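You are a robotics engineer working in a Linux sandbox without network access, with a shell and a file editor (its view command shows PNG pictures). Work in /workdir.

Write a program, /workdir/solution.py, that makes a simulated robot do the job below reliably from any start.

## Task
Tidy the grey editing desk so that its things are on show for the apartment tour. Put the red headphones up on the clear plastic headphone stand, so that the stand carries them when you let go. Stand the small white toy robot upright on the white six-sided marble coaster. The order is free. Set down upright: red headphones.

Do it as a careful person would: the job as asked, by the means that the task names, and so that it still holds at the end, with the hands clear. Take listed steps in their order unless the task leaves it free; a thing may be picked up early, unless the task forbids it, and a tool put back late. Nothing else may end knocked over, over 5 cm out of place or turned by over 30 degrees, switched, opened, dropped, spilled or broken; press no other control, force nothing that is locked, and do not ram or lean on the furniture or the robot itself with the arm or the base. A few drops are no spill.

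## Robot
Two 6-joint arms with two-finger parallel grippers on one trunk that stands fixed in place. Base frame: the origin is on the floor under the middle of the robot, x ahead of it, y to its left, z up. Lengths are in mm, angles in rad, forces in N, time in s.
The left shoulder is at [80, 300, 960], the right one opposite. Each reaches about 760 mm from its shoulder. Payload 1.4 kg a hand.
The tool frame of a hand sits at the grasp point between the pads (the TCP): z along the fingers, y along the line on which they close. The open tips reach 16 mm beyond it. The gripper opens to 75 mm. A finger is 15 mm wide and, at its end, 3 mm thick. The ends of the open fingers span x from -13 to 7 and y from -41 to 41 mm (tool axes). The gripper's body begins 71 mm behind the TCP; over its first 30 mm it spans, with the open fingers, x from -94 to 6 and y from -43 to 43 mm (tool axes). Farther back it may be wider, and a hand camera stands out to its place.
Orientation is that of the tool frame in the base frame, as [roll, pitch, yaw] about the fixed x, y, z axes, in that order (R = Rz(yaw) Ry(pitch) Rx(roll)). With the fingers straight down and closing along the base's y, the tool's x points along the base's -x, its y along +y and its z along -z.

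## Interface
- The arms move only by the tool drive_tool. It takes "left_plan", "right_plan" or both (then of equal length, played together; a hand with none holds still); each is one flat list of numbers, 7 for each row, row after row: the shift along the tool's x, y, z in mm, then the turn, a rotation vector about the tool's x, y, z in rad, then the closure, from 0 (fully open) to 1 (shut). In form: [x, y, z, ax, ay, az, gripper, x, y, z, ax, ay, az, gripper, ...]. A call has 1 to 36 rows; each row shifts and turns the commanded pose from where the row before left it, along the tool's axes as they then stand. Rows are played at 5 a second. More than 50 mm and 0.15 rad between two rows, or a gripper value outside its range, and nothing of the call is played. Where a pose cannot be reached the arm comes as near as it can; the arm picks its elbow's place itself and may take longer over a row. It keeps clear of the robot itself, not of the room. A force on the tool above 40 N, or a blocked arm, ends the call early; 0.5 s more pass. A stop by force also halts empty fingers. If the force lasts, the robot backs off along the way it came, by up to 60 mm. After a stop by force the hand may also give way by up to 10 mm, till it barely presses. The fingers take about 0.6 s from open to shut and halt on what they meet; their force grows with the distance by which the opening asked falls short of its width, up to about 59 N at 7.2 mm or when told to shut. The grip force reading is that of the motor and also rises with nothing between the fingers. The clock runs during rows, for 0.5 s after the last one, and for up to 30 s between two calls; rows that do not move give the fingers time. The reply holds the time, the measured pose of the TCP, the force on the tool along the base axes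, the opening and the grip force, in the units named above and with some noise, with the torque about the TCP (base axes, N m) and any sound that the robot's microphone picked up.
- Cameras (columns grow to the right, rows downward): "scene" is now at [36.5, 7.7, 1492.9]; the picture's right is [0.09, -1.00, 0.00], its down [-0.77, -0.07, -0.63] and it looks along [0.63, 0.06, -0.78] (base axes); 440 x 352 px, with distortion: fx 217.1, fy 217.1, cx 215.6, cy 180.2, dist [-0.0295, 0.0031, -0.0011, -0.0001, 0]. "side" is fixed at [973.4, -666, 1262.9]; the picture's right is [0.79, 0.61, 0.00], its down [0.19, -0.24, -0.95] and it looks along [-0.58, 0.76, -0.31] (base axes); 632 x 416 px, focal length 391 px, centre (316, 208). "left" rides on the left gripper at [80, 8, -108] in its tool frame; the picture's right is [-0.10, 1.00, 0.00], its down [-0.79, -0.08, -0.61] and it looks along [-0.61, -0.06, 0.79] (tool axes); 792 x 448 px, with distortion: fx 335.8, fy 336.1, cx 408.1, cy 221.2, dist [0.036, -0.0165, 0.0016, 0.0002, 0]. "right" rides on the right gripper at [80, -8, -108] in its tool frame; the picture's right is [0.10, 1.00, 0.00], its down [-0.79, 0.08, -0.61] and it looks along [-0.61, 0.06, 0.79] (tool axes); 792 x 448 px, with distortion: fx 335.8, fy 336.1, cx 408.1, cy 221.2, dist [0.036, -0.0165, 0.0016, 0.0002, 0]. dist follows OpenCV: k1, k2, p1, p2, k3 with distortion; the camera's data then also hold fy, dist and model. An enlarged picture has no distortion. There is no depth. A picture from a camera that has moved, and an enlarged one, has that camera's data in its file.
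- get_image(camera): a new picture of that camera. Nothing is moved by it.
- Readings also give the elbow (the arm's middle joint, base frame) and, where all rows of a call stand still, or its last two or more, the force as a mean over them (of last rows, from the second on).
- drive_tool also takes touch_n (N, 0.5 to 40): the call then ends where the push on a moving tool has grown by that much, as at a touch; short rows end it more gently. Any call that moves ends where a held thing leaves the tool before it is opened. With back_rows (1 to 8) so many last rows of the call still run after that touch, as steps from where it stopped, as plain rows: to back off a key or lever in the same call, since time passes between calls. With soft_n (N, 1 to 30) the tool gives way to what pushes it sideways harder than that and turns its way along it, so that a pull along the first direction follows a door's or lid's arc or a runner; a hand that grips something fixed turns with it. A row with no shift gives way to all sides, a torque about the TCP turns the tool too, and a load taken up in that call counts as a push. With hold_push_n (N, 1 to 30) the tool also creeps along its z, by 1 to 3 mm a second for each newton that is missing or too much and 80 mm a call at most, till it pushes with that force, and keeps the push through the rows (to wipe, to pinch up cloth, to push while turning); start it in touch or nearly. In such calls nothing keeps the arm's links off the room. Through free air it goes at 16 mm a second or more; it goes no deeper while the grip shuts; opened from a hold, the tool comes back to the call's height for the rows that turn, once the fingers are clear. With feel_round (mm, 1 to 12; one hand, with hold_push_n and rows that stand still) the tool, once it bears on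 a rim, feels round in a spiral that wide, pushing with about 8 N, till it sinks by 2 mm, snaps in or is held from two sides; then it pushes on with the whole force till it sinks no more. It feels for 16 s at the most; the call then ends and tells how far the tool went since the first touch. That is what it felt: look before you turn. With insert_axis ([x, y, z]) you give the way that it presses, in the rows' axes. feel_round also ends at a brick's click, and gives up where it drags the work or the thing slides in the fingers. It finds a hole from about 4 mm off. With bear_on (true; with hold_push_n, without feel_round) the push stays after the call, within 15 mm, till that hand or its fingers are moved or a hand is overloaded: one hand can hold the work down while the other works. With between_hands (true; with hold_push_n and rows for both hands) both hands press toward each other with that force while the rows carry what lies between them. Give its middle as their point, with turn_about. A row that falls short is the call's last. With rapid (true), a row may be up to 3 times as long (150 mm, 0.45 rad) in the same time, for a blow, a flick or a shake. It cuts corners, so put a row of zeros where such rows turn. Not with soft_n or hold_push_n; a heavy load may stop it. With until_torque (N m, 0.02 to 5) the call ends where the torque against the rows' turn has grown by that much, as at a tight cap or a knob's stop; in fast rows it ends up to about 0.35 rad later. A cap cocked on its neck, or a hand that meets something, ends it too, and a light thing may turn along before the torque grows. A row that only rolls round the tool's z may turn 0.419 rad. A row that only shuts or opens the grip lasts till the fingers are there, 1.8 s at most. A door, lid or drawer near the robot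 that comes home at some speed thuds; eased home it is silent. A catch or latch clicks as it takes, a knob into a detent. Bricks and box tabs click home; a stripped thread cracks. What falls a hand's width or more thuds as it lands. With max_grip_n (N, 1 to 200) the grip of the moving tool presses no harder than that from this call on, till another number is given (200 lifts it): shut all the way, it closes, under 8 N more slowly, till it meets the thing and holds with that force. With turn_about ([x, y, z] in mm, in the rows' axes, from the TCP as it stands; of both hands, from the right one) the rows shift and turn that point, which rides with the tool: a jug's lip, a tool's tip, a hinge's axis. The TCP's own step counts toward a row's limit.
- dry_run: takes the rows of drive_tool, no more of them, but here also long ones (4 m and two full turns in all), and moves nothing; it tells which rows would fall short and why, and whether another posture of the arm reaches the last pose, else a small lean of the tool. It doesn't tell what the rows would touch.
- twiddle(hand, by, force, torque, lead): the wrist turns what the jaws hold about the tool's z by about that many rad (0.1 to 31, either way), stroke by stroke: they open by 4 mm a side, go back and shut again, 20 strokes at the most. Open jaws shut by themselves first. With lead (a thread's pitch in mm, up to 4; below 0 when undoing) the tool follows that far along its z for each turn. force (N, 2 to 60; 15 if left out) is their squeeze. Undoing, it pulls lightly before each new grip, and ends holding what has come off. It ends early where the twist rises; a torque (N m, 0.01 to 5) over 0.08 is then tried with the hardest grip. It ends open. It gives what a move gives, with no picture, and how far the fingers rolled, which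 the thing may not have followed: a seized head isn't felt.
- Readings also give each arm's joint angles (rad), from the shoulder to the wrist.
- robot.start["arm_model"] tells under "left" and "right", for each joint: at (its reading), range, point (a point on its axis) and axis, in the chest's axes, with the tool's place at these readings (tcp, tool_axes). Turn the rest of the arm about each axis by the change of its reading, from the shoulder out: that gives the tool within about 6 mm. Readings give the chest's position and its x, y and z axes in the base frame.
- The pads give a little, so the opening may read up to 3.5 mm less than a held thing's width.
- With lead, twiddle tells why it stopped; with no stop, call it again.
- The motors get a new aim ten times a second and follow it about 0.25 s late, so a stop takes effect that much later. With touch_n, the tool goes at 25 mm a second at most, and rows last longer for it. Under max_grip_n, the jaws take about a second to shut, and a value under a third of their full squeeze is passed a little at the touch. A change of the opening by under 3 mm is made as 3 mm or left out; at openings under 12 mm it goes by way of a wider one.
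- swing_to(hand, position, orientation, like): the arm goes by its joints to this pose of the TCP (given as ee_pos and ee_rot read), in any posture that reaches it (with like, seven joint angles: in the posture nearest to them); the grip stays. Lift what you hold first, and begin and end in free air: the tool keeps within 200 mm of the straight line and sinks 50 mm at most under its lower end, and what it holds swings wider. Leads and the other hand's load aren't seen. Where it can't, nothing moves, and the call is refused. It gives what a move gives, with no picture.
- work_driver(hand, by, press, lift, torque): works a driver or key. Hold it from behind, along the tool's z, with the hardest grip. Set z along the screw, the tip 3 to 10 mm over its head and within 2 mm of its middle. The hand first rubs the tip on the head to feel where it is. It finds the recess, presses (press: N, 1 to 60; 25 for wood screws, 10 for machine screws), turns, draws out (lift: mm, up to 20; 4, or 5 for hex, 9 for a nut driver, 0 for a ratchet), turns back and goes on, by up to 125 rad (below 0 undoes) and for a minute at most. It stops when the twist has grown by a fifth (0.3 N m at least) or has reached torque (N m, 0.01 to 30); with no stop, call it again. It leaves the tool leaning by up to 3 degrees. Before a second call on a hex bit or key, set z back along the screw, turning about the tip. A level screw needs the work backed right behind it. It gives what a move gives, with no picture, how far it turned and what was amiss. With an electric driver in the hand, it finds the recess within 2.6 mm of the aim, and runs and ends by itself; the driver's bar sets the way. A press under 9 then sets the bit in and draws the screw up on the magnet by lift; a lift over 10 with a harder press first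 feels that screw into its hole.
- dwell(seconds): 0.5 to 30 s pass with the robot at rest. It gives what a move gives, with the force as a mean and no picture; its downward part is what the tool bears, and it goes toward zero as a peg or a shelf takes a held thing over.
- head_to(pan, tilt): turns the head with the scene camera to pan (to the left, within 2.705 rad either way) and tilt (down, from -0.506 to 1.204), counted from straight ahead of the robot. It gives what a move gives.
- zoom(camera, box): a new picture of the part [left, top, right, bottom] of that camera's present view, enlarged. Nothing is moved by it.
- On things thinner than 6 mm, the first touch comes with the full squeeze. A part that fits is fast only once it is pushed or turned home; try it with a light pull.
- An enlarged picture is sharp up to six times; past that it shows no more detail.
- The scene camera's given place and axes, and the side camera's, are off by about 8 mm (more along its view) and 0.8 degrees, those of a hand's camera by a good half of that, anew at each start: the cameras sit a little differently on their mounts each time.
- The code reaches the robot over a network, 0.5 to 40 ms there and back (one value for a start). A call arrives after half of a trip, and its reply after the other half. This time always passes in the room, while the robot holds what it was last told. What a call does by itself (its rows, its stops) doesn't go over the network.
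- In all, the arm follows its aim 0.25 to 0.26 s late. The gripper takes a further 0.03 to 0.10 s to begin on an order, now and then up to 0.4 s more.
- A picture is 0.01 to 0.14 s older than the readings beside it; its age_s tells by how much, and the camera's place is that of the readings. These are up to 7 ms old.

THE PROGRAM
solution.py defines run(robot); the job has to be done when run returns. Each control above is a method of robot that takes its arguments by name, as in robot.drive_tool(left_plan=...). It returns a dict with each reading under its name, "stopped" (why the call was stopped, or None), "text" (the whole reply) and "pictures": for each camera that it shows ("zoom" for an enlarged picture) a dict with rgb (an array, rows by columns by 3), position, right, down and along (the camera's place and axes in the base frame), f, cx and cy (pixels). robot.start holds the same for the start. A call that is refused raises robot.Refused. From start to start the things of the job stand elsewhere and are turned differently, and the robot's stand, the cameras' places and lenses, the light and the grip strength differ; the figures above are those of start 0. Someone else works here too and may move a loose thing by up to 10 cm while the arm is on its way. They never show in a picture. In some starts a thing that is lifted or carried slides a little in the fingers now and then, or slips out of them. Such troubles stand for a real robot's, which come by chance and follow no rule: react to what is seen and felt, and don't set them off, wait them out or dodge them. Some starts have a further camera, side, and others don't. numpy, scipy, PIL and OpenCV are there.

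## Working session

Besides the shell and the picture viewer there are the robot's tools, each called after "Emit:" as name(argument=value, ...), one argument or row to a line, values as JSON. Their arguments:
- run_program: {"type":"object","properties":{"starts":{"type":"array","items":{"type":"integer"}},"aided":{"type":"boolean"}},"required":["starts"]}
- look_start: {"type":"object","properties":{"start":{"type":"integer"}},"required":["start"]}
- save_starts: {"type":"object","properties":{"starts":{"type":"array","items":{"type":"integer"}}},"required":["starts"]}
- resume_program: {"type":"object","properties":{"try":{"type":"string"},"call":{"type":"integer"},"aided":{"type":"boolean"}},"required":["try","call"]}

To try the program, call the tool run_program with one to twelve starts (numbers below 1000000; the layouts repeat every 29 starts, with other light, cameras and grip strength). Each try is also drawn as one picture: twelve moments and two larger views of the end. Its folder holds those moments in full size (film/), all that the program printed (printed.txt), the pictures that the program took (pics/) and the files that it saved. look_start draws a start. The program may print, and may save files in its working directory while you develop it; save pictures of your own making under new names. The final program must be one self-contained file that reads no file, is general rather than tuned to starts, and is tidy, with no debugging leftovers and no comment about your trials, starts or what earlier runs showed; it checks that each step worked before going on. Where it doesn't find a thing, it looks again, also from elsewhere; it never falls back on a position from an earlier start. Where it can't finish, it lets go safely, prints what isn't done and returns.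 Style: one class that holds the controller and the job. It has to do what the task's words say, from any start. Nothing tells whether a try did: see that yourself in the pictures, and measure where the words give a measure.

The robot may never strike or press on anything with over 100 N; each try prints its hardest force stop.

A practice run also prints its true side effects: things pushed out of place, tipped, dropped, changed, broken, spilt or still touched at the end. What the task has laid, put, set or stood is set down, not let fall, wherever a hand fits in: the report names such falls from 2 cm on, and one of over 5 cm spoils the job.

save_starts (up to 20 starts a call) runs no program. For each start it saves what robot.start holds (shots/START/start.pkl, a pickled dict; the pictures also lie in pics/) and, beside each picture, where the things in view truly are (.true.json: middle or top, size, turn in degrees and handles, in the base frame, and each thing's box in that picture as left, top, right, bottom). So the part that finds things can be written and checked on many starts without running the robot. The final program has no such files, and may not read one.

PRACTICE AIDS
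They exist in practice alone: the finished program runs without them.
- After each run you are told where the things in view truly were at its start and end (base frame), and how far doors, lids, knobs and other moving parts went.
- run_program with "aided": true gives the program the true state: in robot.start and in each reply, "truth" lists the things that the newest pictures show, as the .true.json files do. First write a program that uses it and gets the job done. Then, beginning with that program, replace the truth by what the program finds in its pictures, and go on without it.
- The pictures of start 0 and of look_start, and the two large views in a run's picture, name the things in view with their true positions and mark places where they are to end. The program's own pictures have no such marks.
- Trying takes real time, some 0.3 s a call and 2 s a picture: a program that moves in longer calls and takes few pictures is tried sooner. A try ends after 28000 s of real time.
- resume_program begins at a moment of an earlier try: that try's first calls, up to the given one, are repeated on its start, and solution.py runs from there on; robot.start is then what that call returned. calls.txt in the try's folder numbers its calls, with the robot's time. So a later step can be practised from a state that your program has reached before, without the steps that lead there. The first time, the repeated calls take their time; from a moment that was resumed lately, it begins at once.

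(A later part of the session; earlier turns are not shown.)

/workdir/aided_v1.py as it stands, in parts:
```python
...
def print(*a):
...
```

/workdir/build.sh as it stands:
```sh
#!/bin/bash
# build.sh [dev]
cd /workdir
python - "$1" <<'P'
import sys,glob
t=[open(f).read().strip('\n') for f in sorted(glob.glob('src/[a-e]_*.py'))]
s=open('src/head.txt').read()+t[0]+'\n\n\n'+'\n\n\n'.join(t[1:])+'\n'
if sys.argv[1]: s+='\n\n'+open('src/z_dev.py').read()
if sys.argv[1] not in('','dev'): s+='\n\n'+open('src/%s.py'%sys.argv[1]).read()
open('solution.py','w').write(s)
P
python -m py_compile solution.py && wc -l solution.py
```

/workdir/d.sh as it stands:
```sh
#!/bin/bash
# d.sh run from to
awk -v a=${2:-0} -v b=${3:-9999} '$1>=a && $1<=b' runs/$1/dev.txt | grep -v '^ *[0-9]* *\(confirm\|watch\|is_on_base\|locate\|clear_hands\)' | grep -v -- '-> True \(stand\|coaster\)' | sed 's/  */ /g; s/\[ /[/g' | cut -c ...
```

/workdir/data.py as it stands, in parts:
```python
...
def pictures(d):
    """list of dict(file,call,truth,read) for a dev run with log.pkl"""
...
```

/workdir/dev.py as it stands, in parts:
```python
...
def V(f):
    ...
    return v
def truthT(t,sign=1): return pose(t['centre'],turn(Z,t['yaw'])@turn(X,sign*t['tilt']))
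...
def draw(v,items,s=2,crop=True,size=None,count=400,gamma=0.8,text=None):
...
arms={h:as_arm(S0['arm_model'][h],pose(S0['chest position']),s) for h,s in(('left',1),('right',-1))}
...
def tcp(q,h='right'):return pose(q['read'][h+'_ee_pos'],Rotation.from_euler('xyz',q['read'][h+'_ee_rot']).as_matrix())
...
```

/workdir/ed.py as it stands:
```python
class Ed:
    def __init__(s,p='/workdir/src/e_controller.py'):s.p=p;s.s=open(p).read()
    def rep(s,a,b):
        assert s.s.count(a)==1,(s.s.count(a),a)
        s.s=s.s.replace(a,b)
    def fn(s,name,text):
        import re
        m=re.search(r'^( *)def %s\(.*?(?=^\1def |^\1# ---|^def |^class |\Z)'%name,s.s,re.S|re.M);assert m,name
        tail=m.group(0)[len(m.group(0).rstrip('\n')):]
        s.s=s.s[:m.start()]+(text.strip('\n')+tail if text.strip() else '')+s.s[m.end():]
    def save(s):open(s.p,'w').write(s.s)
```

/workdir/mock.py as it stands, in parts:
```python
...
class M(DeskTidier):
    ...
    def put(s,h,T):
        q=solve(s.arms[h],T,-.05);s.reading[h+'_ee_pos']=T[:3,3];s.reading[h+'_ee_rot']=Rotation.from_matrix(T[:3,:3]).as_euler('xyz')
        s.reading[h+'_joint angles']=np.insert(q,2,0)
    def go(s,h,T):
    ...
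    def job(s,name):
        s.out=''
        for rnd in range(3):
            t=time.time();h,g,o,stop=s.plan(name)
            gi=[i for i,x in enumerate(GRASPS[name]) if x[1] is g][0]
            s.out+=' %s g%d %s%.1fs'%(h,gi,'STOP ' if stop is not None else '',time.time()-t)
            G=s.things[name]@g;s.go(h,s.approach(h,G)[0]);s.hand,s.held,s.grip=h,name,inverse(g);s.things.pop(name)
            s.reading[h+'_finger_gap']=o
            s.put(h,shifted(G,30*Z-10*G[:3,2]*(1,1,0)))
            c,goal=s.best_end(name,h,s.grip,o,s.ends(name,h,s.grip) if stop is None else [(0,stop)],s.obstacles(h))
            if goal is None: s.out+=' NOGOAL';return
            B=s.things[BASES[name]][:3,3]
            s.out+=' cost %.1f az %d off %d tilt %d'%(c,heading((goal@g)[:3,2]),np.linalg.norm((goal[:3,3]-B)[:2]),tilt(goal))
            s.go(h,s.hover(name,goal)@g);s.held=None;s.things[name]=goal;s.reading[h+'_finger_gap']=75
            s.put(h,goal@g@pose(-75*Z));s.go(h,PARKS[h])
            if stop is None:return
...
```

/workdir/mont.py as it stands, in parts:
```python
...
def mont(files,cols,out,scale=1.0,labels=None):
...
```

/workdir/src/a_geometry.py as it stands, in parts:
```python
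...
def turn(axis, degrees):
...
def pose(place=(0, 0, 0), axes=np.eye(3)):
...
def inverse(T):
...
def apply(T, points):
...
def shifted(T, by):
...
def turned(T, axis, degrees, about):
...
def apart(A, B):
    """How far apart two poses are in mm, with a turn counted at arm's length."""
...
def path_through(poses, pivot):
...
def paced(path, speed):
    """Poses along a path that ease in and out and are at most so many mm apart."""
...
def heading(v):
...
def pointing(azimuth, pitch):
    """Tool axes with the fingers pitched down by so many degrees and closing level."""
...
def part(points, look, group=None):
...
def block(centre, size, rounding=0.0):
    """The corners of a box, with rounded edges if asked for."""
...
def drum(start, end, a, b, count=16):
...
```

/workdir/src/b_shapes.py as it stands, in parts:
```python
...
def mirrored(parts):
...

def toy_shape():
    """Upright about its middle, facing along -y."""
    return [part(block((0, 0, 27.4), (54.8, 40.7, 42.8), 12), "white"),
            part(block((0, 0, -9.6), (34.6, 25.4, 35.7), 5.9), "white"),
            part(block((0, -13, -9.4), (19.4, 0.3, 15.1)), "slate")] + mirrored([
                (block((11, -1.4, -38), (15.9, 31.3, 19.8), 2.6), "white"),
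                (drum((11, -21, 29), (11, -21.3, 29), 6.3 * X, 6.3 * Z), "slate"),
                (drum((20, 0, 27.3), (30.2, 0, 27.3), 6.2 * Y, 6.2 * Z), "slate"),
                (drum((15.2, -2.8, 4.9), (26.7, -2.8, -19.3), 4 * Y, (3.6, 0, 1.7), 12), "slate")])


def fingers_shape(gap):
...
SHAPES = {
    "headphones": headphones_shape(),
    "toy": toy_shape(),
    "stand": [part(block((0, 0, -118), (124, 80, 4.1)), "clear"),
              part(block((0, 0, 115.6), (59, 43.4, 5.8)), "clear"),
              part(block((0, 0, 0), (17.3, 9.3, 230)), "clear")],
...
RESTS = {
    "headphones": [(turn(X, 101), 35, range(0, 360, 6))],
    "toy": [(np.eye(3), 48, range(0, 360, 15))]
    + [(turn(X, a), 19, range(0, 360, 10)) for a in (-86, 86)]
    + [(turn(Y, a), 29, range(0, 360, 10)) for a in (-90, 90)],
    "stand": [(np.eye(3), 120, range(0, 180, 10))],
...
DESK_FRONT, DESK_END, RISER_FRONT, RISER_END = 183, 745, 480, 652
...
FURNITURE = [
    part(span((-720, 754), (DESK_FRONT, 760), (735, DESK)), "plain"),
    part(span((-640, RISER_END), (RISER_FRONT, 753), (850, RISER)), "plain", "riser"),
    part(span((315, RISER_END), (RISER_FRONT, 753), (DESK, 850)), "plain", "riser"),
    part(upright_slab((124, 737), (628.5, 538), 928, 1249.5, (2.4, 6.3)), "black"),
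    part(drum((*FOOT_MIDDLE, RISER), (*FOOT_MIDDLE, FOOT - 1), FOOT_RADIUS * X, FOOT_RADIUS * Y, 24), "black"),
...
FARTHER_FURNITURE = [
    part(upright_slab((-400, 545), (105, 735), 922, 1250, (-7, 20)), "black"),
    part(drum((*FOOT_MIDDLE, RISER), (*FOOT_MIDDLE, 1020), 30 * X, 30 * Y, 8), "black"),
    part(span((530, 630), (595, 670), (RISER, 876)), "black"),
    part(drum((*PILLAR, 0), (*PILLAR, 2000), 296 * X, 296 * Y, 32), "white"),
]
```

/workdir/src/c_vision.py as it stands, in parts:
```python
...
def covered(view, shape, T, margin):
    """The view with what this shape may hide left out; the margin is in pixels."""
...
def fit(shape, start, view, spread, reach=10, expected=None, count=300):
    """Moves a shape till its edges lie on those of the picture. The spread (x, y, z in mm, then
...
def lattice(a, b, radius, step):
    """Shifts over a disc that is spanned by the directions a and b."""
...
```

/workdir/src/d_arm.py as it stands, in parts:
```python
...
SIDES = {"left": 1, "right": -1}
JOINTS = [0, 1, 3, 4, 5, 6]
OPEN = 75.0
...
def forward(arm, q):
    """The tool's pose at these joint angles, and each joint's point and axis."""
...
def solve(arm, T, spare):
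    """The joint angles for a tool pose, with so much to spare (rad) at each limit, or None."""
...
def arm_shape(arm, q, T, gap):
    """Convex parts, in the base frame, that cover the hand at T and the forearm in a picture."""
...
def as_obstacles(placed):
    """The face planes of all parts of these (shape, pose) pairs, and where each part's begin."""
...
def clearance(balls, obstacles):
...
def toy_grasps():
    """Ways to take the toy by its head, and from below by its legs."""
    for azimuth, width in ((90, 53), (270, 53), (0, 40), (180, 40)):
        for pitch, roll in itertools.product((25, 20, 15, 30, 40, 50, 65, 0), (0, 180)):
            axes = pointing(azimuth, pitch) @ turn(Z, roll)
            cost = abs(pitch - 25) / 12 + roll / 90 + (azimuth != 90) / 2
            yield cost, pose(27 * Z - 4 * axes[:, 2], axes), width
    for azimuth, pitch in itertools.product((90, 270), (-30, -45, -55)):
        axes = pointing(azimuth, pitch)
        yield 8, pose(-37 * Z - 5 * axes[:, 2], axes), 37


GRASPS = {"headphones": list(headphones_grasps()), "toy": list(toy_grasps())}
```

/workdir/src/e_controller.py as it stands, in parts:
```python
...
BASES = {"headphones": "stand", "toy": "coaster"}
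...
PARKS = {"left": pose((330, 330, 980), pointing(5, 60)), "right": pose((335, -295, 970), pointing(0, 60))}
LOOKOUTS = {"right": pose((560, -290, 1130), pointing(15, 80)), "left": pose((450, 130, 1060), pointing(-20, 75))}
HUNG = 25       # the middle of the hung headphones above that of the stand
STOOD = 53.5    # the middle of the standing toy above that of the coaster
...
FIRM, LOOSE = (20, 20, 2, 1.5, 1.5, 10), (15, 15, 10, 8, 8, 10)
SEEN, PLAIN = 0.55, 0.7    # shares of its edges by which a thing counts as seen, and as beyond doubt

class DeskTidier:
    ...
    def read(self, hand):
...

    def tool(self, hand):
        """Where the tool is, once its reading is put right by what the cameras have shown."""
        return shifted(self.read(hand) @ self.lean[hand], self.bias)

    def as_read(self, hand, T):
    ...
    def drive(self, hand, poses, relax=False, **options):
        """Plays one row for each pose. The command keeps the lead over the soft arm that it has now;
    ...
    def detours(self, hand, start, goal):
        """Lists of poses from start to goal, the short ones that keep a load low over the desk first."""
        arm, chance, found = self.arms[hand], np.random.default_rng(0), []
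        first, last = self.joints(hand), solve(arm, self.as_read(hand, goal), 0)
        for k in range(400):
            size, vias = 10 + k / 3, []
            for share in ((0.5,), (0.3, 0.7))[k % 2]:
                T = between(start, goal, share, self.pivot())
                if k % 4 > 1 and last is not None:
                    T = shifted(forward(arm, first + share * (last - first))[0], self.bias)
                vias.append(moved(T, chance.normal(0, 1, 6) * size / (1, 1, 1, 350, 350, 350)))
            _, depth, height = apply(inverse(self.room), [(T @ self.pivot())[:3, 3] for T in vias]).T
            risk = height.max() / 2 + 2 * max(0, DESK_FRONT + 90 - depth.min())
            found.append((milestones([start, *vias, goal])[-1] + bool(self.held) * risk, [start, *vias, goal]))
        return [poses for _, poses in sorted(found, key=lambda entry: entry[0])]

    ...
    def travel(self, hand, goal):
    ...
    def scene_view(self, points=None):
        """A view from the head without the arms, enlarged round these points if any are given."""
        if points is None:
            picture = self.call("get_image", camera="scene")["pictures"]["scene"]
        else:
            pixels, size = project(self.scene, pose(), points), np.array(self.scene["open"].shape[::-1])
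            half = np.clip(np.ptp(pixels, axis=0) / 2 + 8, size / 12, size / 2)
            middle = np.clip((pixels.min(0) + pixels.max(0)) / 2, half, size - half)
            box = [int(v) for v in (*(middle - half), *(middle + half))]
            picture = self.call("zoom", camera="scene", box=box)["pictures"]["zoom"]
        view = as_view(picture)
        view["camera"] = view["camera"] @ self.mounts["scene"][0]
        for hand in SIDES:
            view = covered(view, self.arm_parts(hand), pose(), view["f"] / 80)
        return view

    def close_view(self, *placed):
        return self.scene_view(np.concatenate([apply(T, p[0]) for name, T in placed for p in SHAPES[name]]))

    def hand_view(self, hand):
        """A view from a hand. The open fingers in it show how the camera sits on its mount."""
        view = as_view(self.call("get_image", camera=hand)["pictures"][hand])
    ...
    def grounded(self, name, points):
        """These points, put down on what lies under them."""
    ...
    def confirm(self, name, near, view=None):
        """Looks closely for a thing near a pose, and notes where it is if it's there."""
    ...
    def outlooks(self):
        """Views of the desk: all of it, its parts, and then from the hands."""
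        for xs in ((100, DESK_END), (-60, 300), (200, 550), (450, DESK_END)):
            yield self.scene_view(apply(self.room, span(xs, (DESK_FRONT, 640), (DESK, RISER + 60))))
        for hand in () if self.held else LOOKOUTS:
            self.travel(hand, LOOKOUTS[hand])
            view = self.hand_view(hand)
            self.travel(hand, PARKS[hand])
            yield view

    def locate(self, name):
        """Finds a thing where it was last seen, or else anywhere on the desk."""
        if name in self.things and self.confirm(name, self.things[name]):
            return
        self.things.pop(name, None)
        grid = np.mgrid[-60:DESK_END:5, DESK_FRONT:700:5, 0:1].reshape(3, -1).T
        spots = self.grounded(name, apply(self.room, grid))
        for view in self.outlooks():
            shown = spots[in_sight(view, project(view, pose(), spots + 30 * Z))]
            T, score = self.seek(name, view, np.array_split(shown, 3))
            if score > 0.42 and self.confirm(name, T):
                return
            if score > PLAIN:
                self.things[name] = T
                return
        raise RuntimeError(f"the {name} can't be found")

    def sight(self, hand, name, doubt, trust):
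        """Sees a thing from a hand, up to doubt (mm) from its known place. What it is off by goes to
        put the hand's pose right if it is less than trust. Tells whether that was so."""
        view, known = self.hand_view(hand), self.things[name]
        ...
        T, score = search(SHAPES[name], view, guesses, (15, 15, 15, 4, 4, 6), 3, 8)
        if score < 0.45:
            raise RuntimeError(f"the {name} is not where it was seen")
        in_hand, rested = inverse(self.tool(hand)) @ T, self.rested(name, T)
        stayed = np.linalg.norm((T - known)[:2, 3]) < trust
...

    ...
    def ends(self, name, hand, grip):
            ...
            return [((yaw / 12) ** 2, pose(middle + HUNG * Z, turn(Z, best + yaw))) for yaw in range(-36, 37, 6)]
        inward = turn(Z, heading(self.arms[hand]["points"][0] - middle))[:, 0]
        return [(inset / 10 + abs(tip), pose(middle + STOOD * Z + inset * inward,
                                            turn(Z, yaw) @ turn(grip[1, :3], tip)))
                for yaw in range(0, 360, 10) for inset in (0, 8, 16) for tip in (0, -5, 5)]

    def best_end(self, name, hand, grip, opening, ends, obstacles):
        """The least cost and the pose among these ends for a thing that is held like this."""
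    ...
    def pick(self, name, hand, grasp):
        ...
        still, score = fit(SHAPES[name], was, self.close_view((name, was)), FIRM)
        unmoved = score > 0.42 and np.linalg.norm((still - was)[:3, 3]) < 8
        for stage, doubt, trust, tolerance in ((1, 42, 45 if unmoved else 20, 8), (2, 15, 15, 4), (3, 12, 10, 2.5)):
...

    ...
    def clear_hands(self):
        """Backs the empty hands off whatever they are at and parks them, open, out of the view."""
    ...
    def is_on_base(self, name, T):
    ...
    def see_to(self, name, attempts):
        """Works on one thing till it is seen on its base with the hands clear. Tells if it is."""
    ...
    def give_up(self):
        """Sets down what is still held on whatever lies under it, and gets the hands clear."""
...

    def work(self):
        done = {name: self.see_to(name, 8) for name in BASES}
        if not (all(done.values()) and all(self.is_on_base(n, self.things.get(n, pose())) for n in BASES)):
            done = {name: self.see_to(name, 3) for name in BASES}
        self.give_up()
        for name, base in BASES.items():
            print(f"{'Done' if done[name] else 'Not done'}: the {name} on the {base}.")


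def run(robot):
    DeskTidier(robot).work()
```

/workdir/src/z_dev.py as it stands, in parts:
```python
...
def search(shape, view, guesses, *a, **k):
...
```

```bash
cd /workdir && python - <<'P'
from ed import Ed
e=Ed('/workdir/src/d_arm.py')
e.fn('arm_balls','''
def hand_balls(T, gap, side):
    """Balls (x, y, z, radius) that cover a hand at T; the six at the fingers' ends come first."""
    finger = [(0, 2, 8, 2), (-7, 4, -10, 11), (-14, 8, -28, 19), (-6, 11, -52, 16),
              (-40, 11, -52, 18), (-75, 11, -54, 17)]
    balls = [(x, s * (y + gap / 2), z, r) for x, y, z, r in finger for s in (1, -1)]
    balls += [(x, y, -78, 22) for x in (-13, -44, -75) for y in (-24, 24)]
    balls += [(-43, 0, -110, 33), (-43, 0, -150, 34)]
    balls += [(x, 8 * side, -108, r) for x, r in ((5, 8), (25, 8), (45, 8), (80, 18))]
    balls = np.array(balls, float)
    return np.c_[apply(T, balls[:, :3]), balls[:, 3]]


def arm_balls(arm, q, T, gap):
    """Balls that cover the hand at T, and then the forearm."""
    _, points, axes = forward(arm, q)
    links = [(points[4], 38), (points[4] + 25 * arm["side"] * axes[4], 38),
             ((points[3] + points[4]) / 2, 42)]
    links += [(points[3] + k / 6 * (points[2] - points[3]), 45) for k in range(7)]
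    return np.r_[hand_balls(T, gap, arm["side"]), [(*p, r) for p, r in links]]
''')
e.fn('headphones_grasps','''
def headphones_grasps():
    """Ways to take the band by its edges: (cost, tool pose on the thing, opening it leaves)."""
    itself = as_obstacles([(SHAPES["headphones"], pose())])
    for side, (place, angle, cost), pitch, roll in itertools.product(
            (-1, 1), (((85, 0, 48), 72, 0), ((69, 0, 75), 48, 2)), (0, 15, -15, 30, -30, 45, -45), (0, 180)):
        axes = turn(Y, side * (angle - 90)) @ pointing(-90, pitch) @ turn(Z, roll)
        grasp = pose(np.multiply(place, (side, 1, 1)), axes)
        if clearance(hand_balls(grasp, OPEN, 0)[6:], itself) > 10:
            yield cost + abs(pitch) / 10 + roll / 90, grasp, 30
''')
e.save()
P
cat > mc.py <<'P'
from mock import *
import collections
what=sys.argv[1];N_=int(sys.argv[2]);seed=int(sys.argv[3]) if len(sys.argv)>3 else 0
rng=np.random.default_rng(seed);res=collections.Counter()
def gi(name,g):return [i for i,x in enumerate(GRASPS[name]) if x[1] is g][0]
k=0
while k<N_:
    n=int(rng.integers(29));m=M(n);m.bias=rng.normal(0,1,3)*(12,5,4)
    d=np.zeros(3)
    if what!='none':
        a=rng.uniform(0,6.28);d=rng.uniform(40,100)*np.array([np.cos(a),np.sin(a),0]);T=m.things[what]
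        T=shifted(turned(T,Z,rng.uniform(-20,20),T[:3,3]),d)
        T[2,3]=m.grounded(what,T[None,:3,3])[0,2]+RESTS[what][0][1]
        P=apply(T,np.concatenate([p[0] for p in SHAPES[what]]));r=apply(inverse(m.room),P)
        if r[:,1].min()<DESK_FRONT+5 or r[:,0].max()>DESK_END:continue
        others=as_obstacles([(FURNITURE[1:]+FARTHER_FURNITURE,m.room)]+[(SHAPES[o],X_) for o,X_ in m.things.items() if o!=what])
        if clearance(np.c_[P+(0,0,5),np.zeros(len(P))],others)<3:continue
        if what=='toy' and (r[:,1].min()<RISER_FRONT):continue
        m.things[what]=T
    k+=1
    for name in BASES:
        if what!='none' and what not in(name,BASES[name]):
            m.things[name]=shifted(m.things[BASES[name]],(HUNG if name=='headphones' else STOOD)*Z);continue
        try:m.job(name)
        except RuntimeError as e:m.out+=' !! %s'%e
        bad='!!' in m.out or 'NOGOAL' in m.out
        res[name,'bad' if bad else ' '.join(w for w in m.out.split() if w in('left','right','STOP') or w[0]=='g')]+=1
        if bad:print(n,name,d[:2],'bias',m.bias,m.things.get(what,pose())[:3,3],m.out[-120:]);break
for k_,v in sorted(res.items()):print(k_,v)
P
python - <<'P'
from dev import *
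for i,(c,g,o) in enumerate(GRASPS['headphones']):print(i,c,g[:3,3],g[:3,2].round(2).tolist(),g[:3,0].round(1))
P
export OMP_NUM_THREADS=1 OPENBLAS_NUM_THREADS=1; (python mc.py headphones 80 > v/mc1.txt &  python mc.py none 100 > v/mc2.txt; wait); cat v/mc1.txt v/mc2.txt
```

```text
0 0.0 [-85.   0.  48.] [0.0, -1.0, 0.0] [-0.3 -0.  -1. ]
1 1.5 [-85.   0.  48.] [-0.08, -0.97, -0.25] [-0.3  0.3 -0.9]
2 3.5 [-85.   0.  48.] [-0.08, -0.97, -0.25] [ 0.3 -0.3  0.9]
3 1.5 [-85.   0.  48.] [0.08, -0.97, 0.25] [-0.3 -0.3 -0.9]
4 5.0 [-85.   0.  48.] [-0.15, -0.87, -0.48] [ 0.3 -0.5  0.8]
5 3.0 [-85.   0.  48.] [0.15, -0.87, 0.48] [-0.3 -0.5 -0.8]
6 6.5 [-85.   0.  48.] [-0.22, -0.71, -0.67] [ 0.2 -0.7  0.7]
7 2.0 [-69.   0.  75.] [0.0, -1.0, 0.0] [-0.7 -0.  -0.7]
8 4.0 [-69.   0.  75.] [0.0, -1.0, 0.0] [0.7 0.  0.7]
9 5.5 [-69.   0.  75.] [-0.17, -0.97, -0.19] [ 0.6 -0.3  0.7]
10 3.5 [-69.   0.  75.] [0.17, -0.97, 0.19] [-0.6 -0.3 -0.7]
11 7.0 [-69.   0.  75.] [-0.33, -0.87, -0.37] [ 0.6 -0.5  0.6]
12 5.0 [-69.   0.  75.] [0.33, -0.87, 0.37] [-0.6 -0.5 -0.6]
13 8.5 [-69.   0.  75.] [-0.47, -0.71, -0.53] [ 0.5 -0.7  0.5]
14 6.5 [-69.   0.  75.] [0.47, -0.71, 0.53] [-0.5 -0.7 -0.5]
15 0.0 [85.  0. 48.] [0.0, -1.0, 0.0] [ 0.3 -0.  -1. ]
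16 1.5 [85.  0. 48.] [0.08, -0.97, -0.25] [ 0.3  0.3 -0.9]
17 3.5 [85.  0. 48.] [0.08, -0.97, -0.25] [-0.3 -0.3  0.9]
18 1.5 [85.  0. 48.] [-0.08, -0.97, 0.25] [ 0.3 -0.3 -0.9]
19 5.0 [85.  0. 48.] [0.15, -0.87, -0.48] [-0.3 -0.5  0.8]
20 3.0 [85.  0. 48.] [-0.15, -0.87, 0.48] [ 0.3 -0.5 -0.8]
21 6.5 [85.  0. 48.] [0.22, -0.71, -0.67] [-0.2 -0.7  0.7]
22 2.0 [69.  0. 75.] [0.0, -1.0, 0.0] [ 0.7 -0.  -0.7]
23 4.0 [69.  0. 75.] [0.0, -1.0, 0.0] [-0.7  0.   0.7]
24 5.5 [69.  0. 75.] [0.17, -0.97, -0.19] [-0.6 -0.3  0.7]
25 3.5 [69.  0. 75.] [-0.17, -0.97, 0.19] [ 0.6 -0.3 -0.7]
26 7.0 [69.  0. 75.] [0.33, -0.87, -0.37] [-0.6 -0.5  0.6]
27 5.0 [69.  0. 75.] [-0.33, -0.87, 0.37] [ 0.6 -0.5 -0.6]
28 8.5 [69.  0. 75.] [0.47, -0.71, -0.53] [-0.5 -0.7  0.5]
29 6.5 [69.  0. 75.] [-0.47, -0.71, 0.53] [ 0.5 -0.7 -0.5]
27 headphones [ 1.5 88.4] bias [21.8  0.5  3.6] [0. 0. 0.]  right g0 0.1s | 320/320 0.0s cost 1.3 az 1 off 0 tilt 0 !! the right arm finds no free way
('headphones', 'bad') 1
('headphones', 'left g3 STOP right g0') 1
('headphones', 'left g5 STOP right g0') 1
('headphones', 'right g0') 42
('headphones', 'right g10') 2
('headphones', 'right g3') 26
('headphones', 'right g3 STOP right g0') 4
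('headphones', 'right g5 STOP right g0') 3Traceback (most recent call last):
  File "/workdir/mc.py", line 24, in <module>
    try:m.job(name)
        ~~~~~^^^^^^
  File "/workdir/mock.py", line 40, in job
    s.go(h,s.hover(name,goal)@g);s.held=None;s.things[name]=goal;s.reading[h+'_finger_gap']=75
    ~~~~^^^^^^^^^^^^^^^^^^^^^^^^
  File "/workdir/mock.py", line 26, in go
    s.put(h,T)
    ~~~~~^^^^^
  File "/workdir/mock.py", line 21, in put
    s.reading[h+'_joint angles']=np.insert(q,2,0)
                                 ~~~~~~~~~^^^^^^^
    raise IndexError(f"index {obj} is out of bounds for axis {axis} "
                     f"with size {N}")
IndexError: index 2 is out of bounds for axis 0 with size 1
```

```bash
cd /workdir && python - <<'P'
from ed import Ed
e=Ed()
e.rep('''    def tool(self, hand):
        """Where the tool is, once its reading is put right by what the cameras have shown."""
        return shifted(self.read(hand) @ self.lean[hand], self.bias)
''','''    def as_seen(self, hand, T):
        """A pose as the motors read it, put right by what the cameras have shown."""
        return shifted(T @ self.lean[hand], self.bias)

    def tool(self, hand):
        return self.as_seen(hand, self.read(hand))
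''')
e.rep('''            self.travel(hand, LOOKOUTS[hand])
            view = self.hand_view(hand)
            self.travel(hand, PARKS[hand])
''','''            self.travel(hand, self.as_seen(hand, LOOKOUTS[hand]))
            view = self.hand_view(hand)
            self.clear_hands()
''')
e.rep('''        for hand in SIDES:
            if self.room is None:
                self.drive(hand, paced(path_through(
                    [self.tool(hand), shifted(self.tool(hand), 50 * Z), PARKS[hand]], pose()), 30))
            elif apart(self.tool(hand), PARKS[hand]) > 45:
''','''        for hand in SIDES:
            park = self.as_seen(hand, PARKS[hand])
            if apart(self.tool(hand), park) < 45:
                continue
            if self.room is None:
                self.drive(hand, paced(path_through(
                    [self.tool(hand), shifted(self.tool(hand), 50 * Z), park], pose()), 30))
            else:
''')
e.rep('''                self.travel(hand, PARKS[hand])

''','''                self.travel(hand, park)

''')
e.rep('T = shifted(forward(arm, first + share * (last - first))[0], self.bias)','T = self.as_seen(hand, forward(arm, first + share * (last - first))[0])')
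e.save()
e=Ed('mock.py')
e.rep("        q=solve(s.arms[h],T,-.05)","        T=s.as_read(h,T);q=solve(s.arms[h],T,-.05)")
e.rep("s.go(h,PARKS[h])","s.go(h,s.as_seen(h,PARKS[h]))")
e.save()
P
export OMP_NUM_THREADS=1 OPENBLAS_NUM_THREADS=1; (python mc.py headphones 100 > v/mc1.txt &  python mc.py none 150 > v/mc2.txt; wait); cat v/mc1.txt v/mc2.txt
```

```text
('headphones', 'left g3 STOP right g0') 2
('headphones', 'left g5 STOP right g0') 1
('headphones', 'right g0') 55
('headphones', 'right g10') 2
('headphones', 'right g3') 33
('headphones', 'right g3 STOP right g0') 4
('headphones', 'right g5 STOP right g0') 3
('headphones', 'right g0') 107
('headphones', 'right g10') 1
('headphones', 'right g3') 42
('toy', 'left g0') 105
('toy', 'left g0 STOP right g48') 4
('toy', 'left g2') 17
('toy', 'left g4') 24
```

```bash
cd /workdir && export OMP_NUM_THREADS=1 OPENBLAS_NUM_THREADS=1; (timeout 500 python mc.py toy 60 > v/mc1.txt &  (timeout 250 python mc.py stand 80 > v/mc2.txt;timeout 250 python mc.py coaster 60 > v/mc3.txt); wait); cat v/mc1.txt v/mc2.txt v/mc3.txt | cut -c1-230
```

```text
('toy', 'left g0') 44
('toy', 'left g0 STOP right g48') 2
('toy', 'left g2') 9
('toy', 'left g4') 2
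('toy', 'right g2') 1
('toy', 'right g4') 2
20 headphones [33.9 92.5] bias [-14.5  -4.5  -0.4] [ 830.9 -179.5  880. ]  !! no hand can take the headphones to the stand
('headphones', 'bad') 1
('headphones', 'left g3') 1
('headphones', 'right g0') 71
('headphones', 'right g3') 7
24 toy [ 36.5 -87.5] bias [-1.6  3.2  0.4] [ 704.5 -133.5  765.5]  !! no hand can take the toy to the coaster
2 toy [ 41.7 -84. ] bias [-17.2   3.2   3. ] [ 689.7 -162.   765.5]  !! no hand can take the toy to the coaster
1 toy [ 44.2 -73.1] bias [13.9 -5.4 -5.9] [ 610.2 -153.1  765.5]  !! no hand can take the toy to the coaster
16 toy [ 68.1 -68.3] bias [-8.6 -1.7  5.4] [ 694.1 -134.3  765.5]  !! no hand can take the toy to the coaster
('toy', 'bad') 4
('toy', 'left g0') 26
('toy', 'left g0 STOP right g0') 1
('toy', 'left g0 STOP right g48') 7
('toy', 'left g2') 12
('toy', 'left g4') 10
```

```bash
cd /workdir && ./d.sh 010_start19 75 125 170 | grep -v drive | head -70
```

```text
 75 search toy 17 0.71 [702.4 147.7 944.3] yaw -91 tilt 0.8 TRUE [699. 139. 943.] yaw -92 tilt 1 0.2s
 78 search toy 17 0.66 [600.5 25.8 954.4] yaw -122 tilt 11.4 TRUE [598. 18. 952.] yaw -124 tilt 10 0.2s
 81 search toy 17 0.65 [537.5 -56.7 865.7] yaw -150 tilt 1.2 TRUE [535. -63. 864.] yaw -151 tilt 3 0.2s
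 81 -> [537.4 -55.3 808. ] yaw -149 tilt 0.0
 81 set_down
 84 search toy 17 0.61 [537.1 -57.6 822. ] yaw -150 tilt 0.5 TRUE [534. -66. 820.] yaw -151 tilt 2 0.2s
 84 lower 808.0
 88 let_go
 90 survey toy
 90 travel left
 94 -> True headphones [754.8 -308.9 905.5] yaw 63 tilt 0.5 TRUE [753. -321. 904.] yaw 63 tilt 0
 95 search toy 24 0.68 [543.9 -58.2 809.2] yaw -152 tilt 1.2 TRUE [541. -72. 808.] yaw -152 tilt 0 0.2s
 95 search toy 144 0.24 [556.8 -59.4 789.3] yaw 119 tilt 89.4 TRUE [541. -72. 808.] yaw -152 tilt 0 0.4s
 95 search toy 24 0.69 [541.3 -57.9 812.8] yaw -152 tilt 1.2 TRUE [541. -72. 808.] yaw -152 tilt 0 0.2s
 95 -> True toy [543.8 -58.2 809.3] yaw -152 tilt 1.2 TRUE [541. -72. 808.] yaw -152 tilt 0
 95 -> False off [-154. 78.8 -9.8]
 95 plan toy
 95 -> right g48 stop None
 95 pick toy right
 95 travel right
 97 sight right toy 42 45
 98 search fingers 4 0.65 [-1. -0.5 1.7] yaw 0 tilt 0.2 0.1s
 98 search toy 30 0.49 [548.1 -58.8 803.3] yaw -155 tilt 2.9 TRUE [541. -72. 808.] yaw -152 tilt 0 0.3s
 98 -> [543.8 -58.2 808. ] yaw -155 tilt 0.0 bias [-0.6 12.4 15.4] lean [-0.5 0.6 -0.7] mount 0.72
 99 sight right toy 15 15
100 search fingers 4 0.62 [-1.1 -0.5 1.9] yaw 0 tilt 0.2 0.1s
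100 search toy 30 0.50 [541.9 -60.9 811.6] yaw -150 tilt 0.9 TRUE [541. -72. 808.] yaw -152 tilt 0 0.3s
100 -> [543.8 -58.2 808. ] yaw -150 tilt 0.0 bias [2. 14.6 12.3] lean [-0.8 1. 0. ] mount 0.72
101 sight right toy 12 10
102 search fingers 4 0.63 [-1.2 -0.7 1.6] yaw 0 tilt 0.3 0.1s
102 search toy 30 0.45 [547.3 -60. 808.3] yaw -150 tilt 2.1 TRUE [541. -72. 808.] yaw -152 tilt 0 0.3s
102 -> [543.8 -58.2 808. ] yaw -150 tilt 0.0 bias [-2.9 15.7 10.6] lean [-0.8 -1.1 -0. ] mount 0.72
104 draw_clear
106 carry
108 search toy 17 0.43 [534.8 -64.2 837.5] yaw -153 tilt 3.5 TRUE [531. -77. 836.] yaw -153 tilt 1 0.2s
108 XX watch the toy can't be made out in the hand
108 XX carry the toy can't be made out in the hand
108 draw_clear
108 carry
110 search toy 17 0.43 [535. -64.3 837.5] yaw -153 tilt 4.3 TRUE [531. -77. 836.] yaw -153 tilt 1 0.2s
110 XX watch the toy can't be made out in the hand
110 XX carry the toy can't be made out in the hand
110 put_aside
110 draw_clear
110 carry
112 search toy 17 0.43 [534.8 -64.2 837.5] yaw -153 tilt 3.5 TRUE [531. -77. 836.] yaw -153 tilt 1 0.2s
115 search toy 17 0.42 [536.5 -60.7 842.9] yaw -152 tilt 4.0 TRUE [533. -76. 841.] yaw -152 tilt 1 0.2s
115 -> [537.4 -55.3 808. ] yaw -149 tilt 0.0
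115 set_down
119 search toy 17 0.42 [540.9 -54.8 826.7] yaw -152 tilt 1.0 TRUE [537. -68. 825.] yaw -152 tilt 1 0.2s
119 lower 808.0
123 let_go
125 survey toy
125 travel right
```

```bash
cd /workdir && cat > t5.py <<'P'
from dev import *
P=[p for p in pictures('runs/010_start19') if p['cam'] in('left','right') and 60<p['call']<125]
ims=[]
for p in P:
    if p['call'] not in(75,84,98,100,102,108):continue
    v=V(p['file']);T=truthT(p['truth']['toy'])
    h=p['cam'];q=p['read']
    v2=covered(v,arm_shape(arms[h],np.array(q[h+'_joint angles'])[JOINTS],tcp(p,h),q[h+'_finger_gap']),pose(),5)
    T,s=search(SHAPES['toy'],v2,[(shifted(T,z*Z),lattice(X,Y,24,2)) for z in range(-24,25,4)],(15,15,15,4,4,6),3,8)
    ims.append(draw(v,[(SHAPES['toy'],T)],size=420,text='%d %.2f'%(p['call'],s),s=3))
mont(ims,3,'v/side.png')
P
python t5.py
```

```text
(no output)
```

View /workdir/v/side.png

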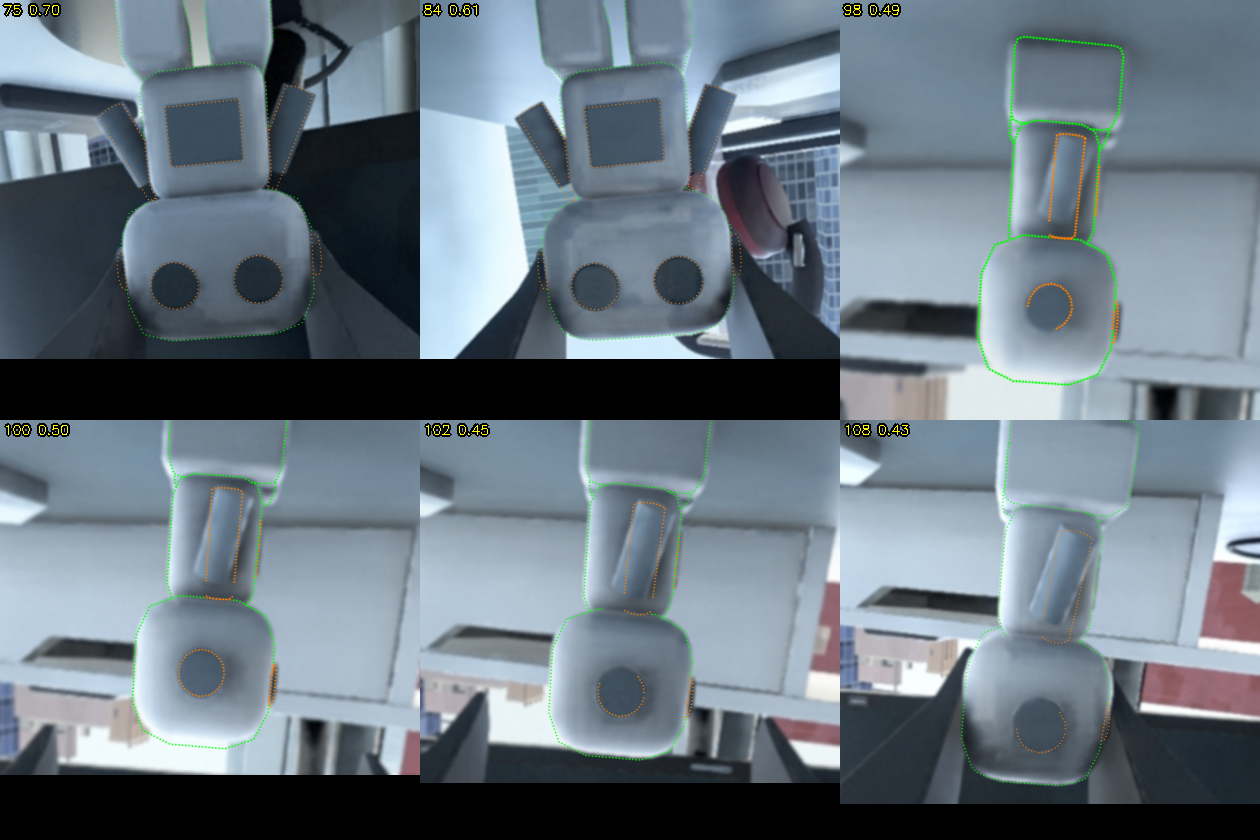

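```bash
cd /workdir && cat > t6.py <<'P'
from dev import *
from multiprocessing import Pool
def shape(p):
    g=lambda k:p[k]
    a,b=np.array([p['ax'],p['ay'],p['az']]),np.array([p['bx'],p['by'],p['bz']]);w=(b-a)/np.linalg.norm(b-a)
    u=np.cross(w,X);u*=p['ar']/np.linalg.norm(u);v=np.cross(w,u)
    return [part(block((0, p['hy'], p['hz']), (p['hw'], p['hd'], p['hh']), p['hr']), "white"),
            part(block((0, p['ty'], -9.6), (p['tw'], p['td'], 35.7), p['tr']), "white"),
            part(block((0, p['ty']-p['td']/2-.3, -9.4), (19.4, 0.3, 15.1)), "slate")] + mirrored([
                (block((11, p['fy'], -38), (15.9, p['fd'], 19.8), 2.6), "white"),
                (drum((11, p['ey']+.3, p['ez']), (11, p['ey'], p['ez']), 6.3 * X, 6.3 * Z), "slate"),
                (drum((20, p['oy'], p['oz']), (p['ox'], p['oy'], p['oz']), p['or'] * Y, p['or'] * Z), "slate"),
                (drum(a,b,u,v, 12), "slate")])
p0=dict(ax=15.2,ay=0,az=4.9,bx=26.7,by=-5.5,bz=-19.3,ar=4,hy=0,hz=27.4,hw=54.8,hd=40.7,hh=42.8,hr=12,ty=0,tw=34.6,td=25.4,tr=5.9,fy=-1.4,fd=31.3,ey=-21.3,ez=29,oy=0,oz=27.3,ox=30.2,**{'or':6.2})
D=[]
for run,calls in(('010_start19',None),('010_start10',None),('009_start3',None)):
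    P=[p for p in pictures('runs/'+run) if p['cam'] in('left','right') and p['call']>55 and (run!='010_start19' or p['call']<145)]
    for p in P[::1 if run=='010_start19' else 2]:
        v=V(p['file']);T=truthT(p['truth']['toy']);h=p['cam'];q=p['read']
        v=covered(v,arm_shape(arms[h],np.array(q[h+'_joint angles'])[JOINTS],tcp(p,h),q[h+'_finger_gap']),pose(),5)
        T,s=search(SHAPES['toy'],v,[(shifted(T,z*Z),lattice(X,Y,24,2)) for z in range(-24,25,4)],(15,15,15,4,4,6),3,8)
        if s>.4:D.append((v,T,h,s))
print(len(D),[(h[0],round(s,2)) for v,T,h,s in D])
def sc(p):
    S=shape(p);return np.array([fit(S,T,v,(15,15,15,4,4,6),3.5,count=300)[1] for v,T,h,s in D])
w=np.array([1.5 if h=='right' else 1 for v,T,h,s in D]);w/=w.sum()
with Pool(2) as pool:
    best=sc(p0)@w;print(best)
    for step in(1.2,1.2,.6,.4):
        for k in p0:
            if k=='hy':continue
            c=[dict(p0,**{k:p0[k]+d}) for d in(step,-step)]
            r=[x@w for x in pool.map(sc,c)]
            if max(r)>best+.0005:best=max(r);p0=c[int(np.argmax(r))]
        print(step,best,flush=True)
print({k:round(v,1) for k,v in p0.items()},sc(p0).round(2).tolist())
P
export OMP_NUM_THREADS=1 OPENBLAS_NUM_THREADS=1; time python t6.py
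```

```text
29 [('l', 0.82), ('l', 0.75), ('l', 0.75), ('l', 0.7), ('l', 0.65), ('l', 0.65), ('l', 0.61), ('r', 0.49), ('r', 0.5), ('r', 0.45), ('r', 0.43), ('r', 0.43), ('r', 0.43), ('r', 0.43), ('r', 0.41), ('r', 0.54), ('r', 0.49), ('r', 0.48), ('r', 0.43), ('l', 0.7), ('l', 0.74), ('l', 0.71), ('l', 0.68), ('l', 0.69), ('l', 0.77), ('l', 0.77), ('l', 0.61), ('l', 0.59), ('l', 0.58)]
0.5763509951974254
1.2 0.612562621054643
1.2 0.6168100404697724
0.6 0.6175767388446063
0.4 0.6223703725495061
{'ax': 14.0, 'ay': 1.2, 'az': 6.7, 'bx': 27.1, 'by': -4.3, 'bz': -19.3, 'ar': 4, 'hy': 0, 'hz': 27.4, 'hw': 54.8, 'hd': 41.9, 'hh': 42.8, 'hr': 12, 'ty': 0, 'tw': 34.6, 'td': 26.6, 'tr': 5.9, 'fy': -1.4, 'fd': 31.3, 'ey': -22.9, 'ez': 29, 'oy': 0, 'oz': 27.3, 'ox': 30.2, 'or': 6.6} [0.81, 0.74, 0.74, 0.69, 0.65, 0.65, 0.62, 0.52, 0.58, 0.59, 0.54, 0.54, 0.54, 0.54, 0.53, 0.57, 0.58, 0.61, 0.53, 0.7, 0.73, 0.71, 0.66, 0.68, 0.77, 0.78, 0.6, 0.6, 0.61]
real	0m57.133s
user	1m39.581s
sys	0m0.287s
```

```bash
cd /workdir && python - <<'P'
from ed import Ed
e=Ed('/workdir/src/b_shapes.py')
e.fn('toy_shape','''
def toy_shape():
    """Upright about its middle, facing along -y."""
    return [part(block((0, 0, 27.4), (54.8, 41.9, 42.8), 12), "white"),
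            part(block((0, 0, -9.6), (34.6, 26.6, 35.7), 5.9), "white"),
            part(block((0, -13.6, -9.4), (19.4, 0.3, 15.1)), "slate")] + mirrored([
                (block((11, -1.4, -38), (15.9, 31.3, 19.8), 2.6), "white"),
                (drum((11, -22.6, 29), (11, -22.9, 29), 6.3 * X, 6.3 * Z), "slate"),
                (drum((20, 0, 27.3), (30.2, 0, 27.3), 6.6 * Y, 6.6 * Z), "slate"),
                (drum((14, 1.2, 6.7), (27.1, -4.3, -19.3), (0, 3.9, -0.8), (3.6, 0.4, 1.7), 12), "slate")])
''')
e.save()
e=Ed('/workdir/src/d_arm.py')
e.rep("for azimuth, width in ((90, 53), (270, 53), (0, 40), (180, 40)):","for azimuth, width, extra in ((90, 53, 0), (270, 53, 0.5), (0, 41, 1.5), (180, 41, 1.5)):")
e.rep('''            cost = abs(pitch - 25) / 12 + roll / 90 + (azimuth != 90) / 2
            yield cost, pose''','''            yield extra + abs(pitch - 25) / 12 + roll / 90, pose''')
e.save()
e=Ed()
e.rep('''SEEN, PLAIN = 0.55, 0.7    # shares of its edges by which a thing counts as seen, and as beyond doubt''',
'''FAINT, SEEN, PLAIN = 0.4, 0.55, 0.7    # shares of its edges by which a thing is likely, seen, beyond doubt''')
e.rep('if score > 0.42 and self.confirm(name, T):','if score > FAINT and self.confirm(name, T):')
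e.rep('''        if score < 0.45:
            raise RuntimeError(f"the {name} is not where''','''        if score < FAINT + 0.05:
            raise RuntimeError(f"the {name} is not where''')
e.rep('''        if score < 0.45:
            raise RuntimeError(f"the {self.held} can't''','''        if score < FAINT:
            raise RuntimeError(f"the {self.held} can't''')
e.rep('unmoved = score > 0.42','unmoved = score > FAINT')
e.rep('''        inward = turn(Z, heading(self.arms[hand]["points"][0] - middle))[:, 0]
        return [(inset / 10 + abs(tip), pose(middle + STOOD * Z + inset * inward,
                                            turn(Z, yaw) @ turn(grip[1, :3], tip)))
                for yaw in range(0, 360, 10) for inset in (0, 8, 16) for tip in (0, -5, 5)]
''','''        inward = turn(Z, heading(self.arms[hand]["points"][0] - middle))
        insets = [(0, 0, 0), (8, 0, 0), (16, 0, 0), (8, 14, 0), (8, -14, 0)] @ inward.T
        return [(np.linalg.norm(inset) / 10 + abs(tip),
                 pose(middle + STOOD * Z + inset, turn(Z, yaw) @ turn(grip[1, :3], tip)))
                for yaw in range(0, 360, 10) for inset in insets for tip in (0, -5, 5)]
''')
e.fn('work','''
    def work(self):
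        for _ in range(3):
            done = {name: self.see_to(name, 6) for name in BASES}
            if all(done.values()) and all(n in self.things and self.is_on_base(n, self.things[n]) for n in BASES):
                break
        self.give_up()
        for name, base in BASES.items():
            print(f"{'Done' if done[name] else 'Not done'}: the {name} on the {base}.")
''')
e.save()
P
export OMP_NUM_THREADS=1 OPENBLAS_NUM_THREADS=1; python mock.py | grep -v 'right g0 0\|left g[024] 0' | cut -c1-250; ./build.sh dev
```

```text
5 hea  right g3 0.0s | 265/265 0.0s cost 0.8 az 1 off 0 tilt 0 | 486/485 0.3s top 933 | 383/383 0.0s
19 hea  right g3 0.1s | 222/222 0.0s cost 1.9 az 1 off 0 tilt 0 | 486/486 0.1s top 933 | 365/365 0.0s
20 hea  right g3 0.1s | 222/222 0.0s cost 0.7 az 0 off 0 tilt 0 | 484/484 0.3s top 933 | 388/388 0.0s
24 hea  right g3 0.1s | 288/288 0.0s cost 3.1 az 16 off 0 tilt 0 | 507/507 0.1s top 933 | 359/359 0.0s
25 hea  right g3 0.1s | 222/222 0.0s cost 1.4 az 7 off 0 tilt 0 | 495/494 0.3s top 933 | 411/411 0.0s
28 hea  right g3 0.1s | 249/249 0.0s cost 1.1 az 4 off 0 tilt 0 | 490/489 0.2s top 933 | 397/397 0.0s
1330 solution.py
```

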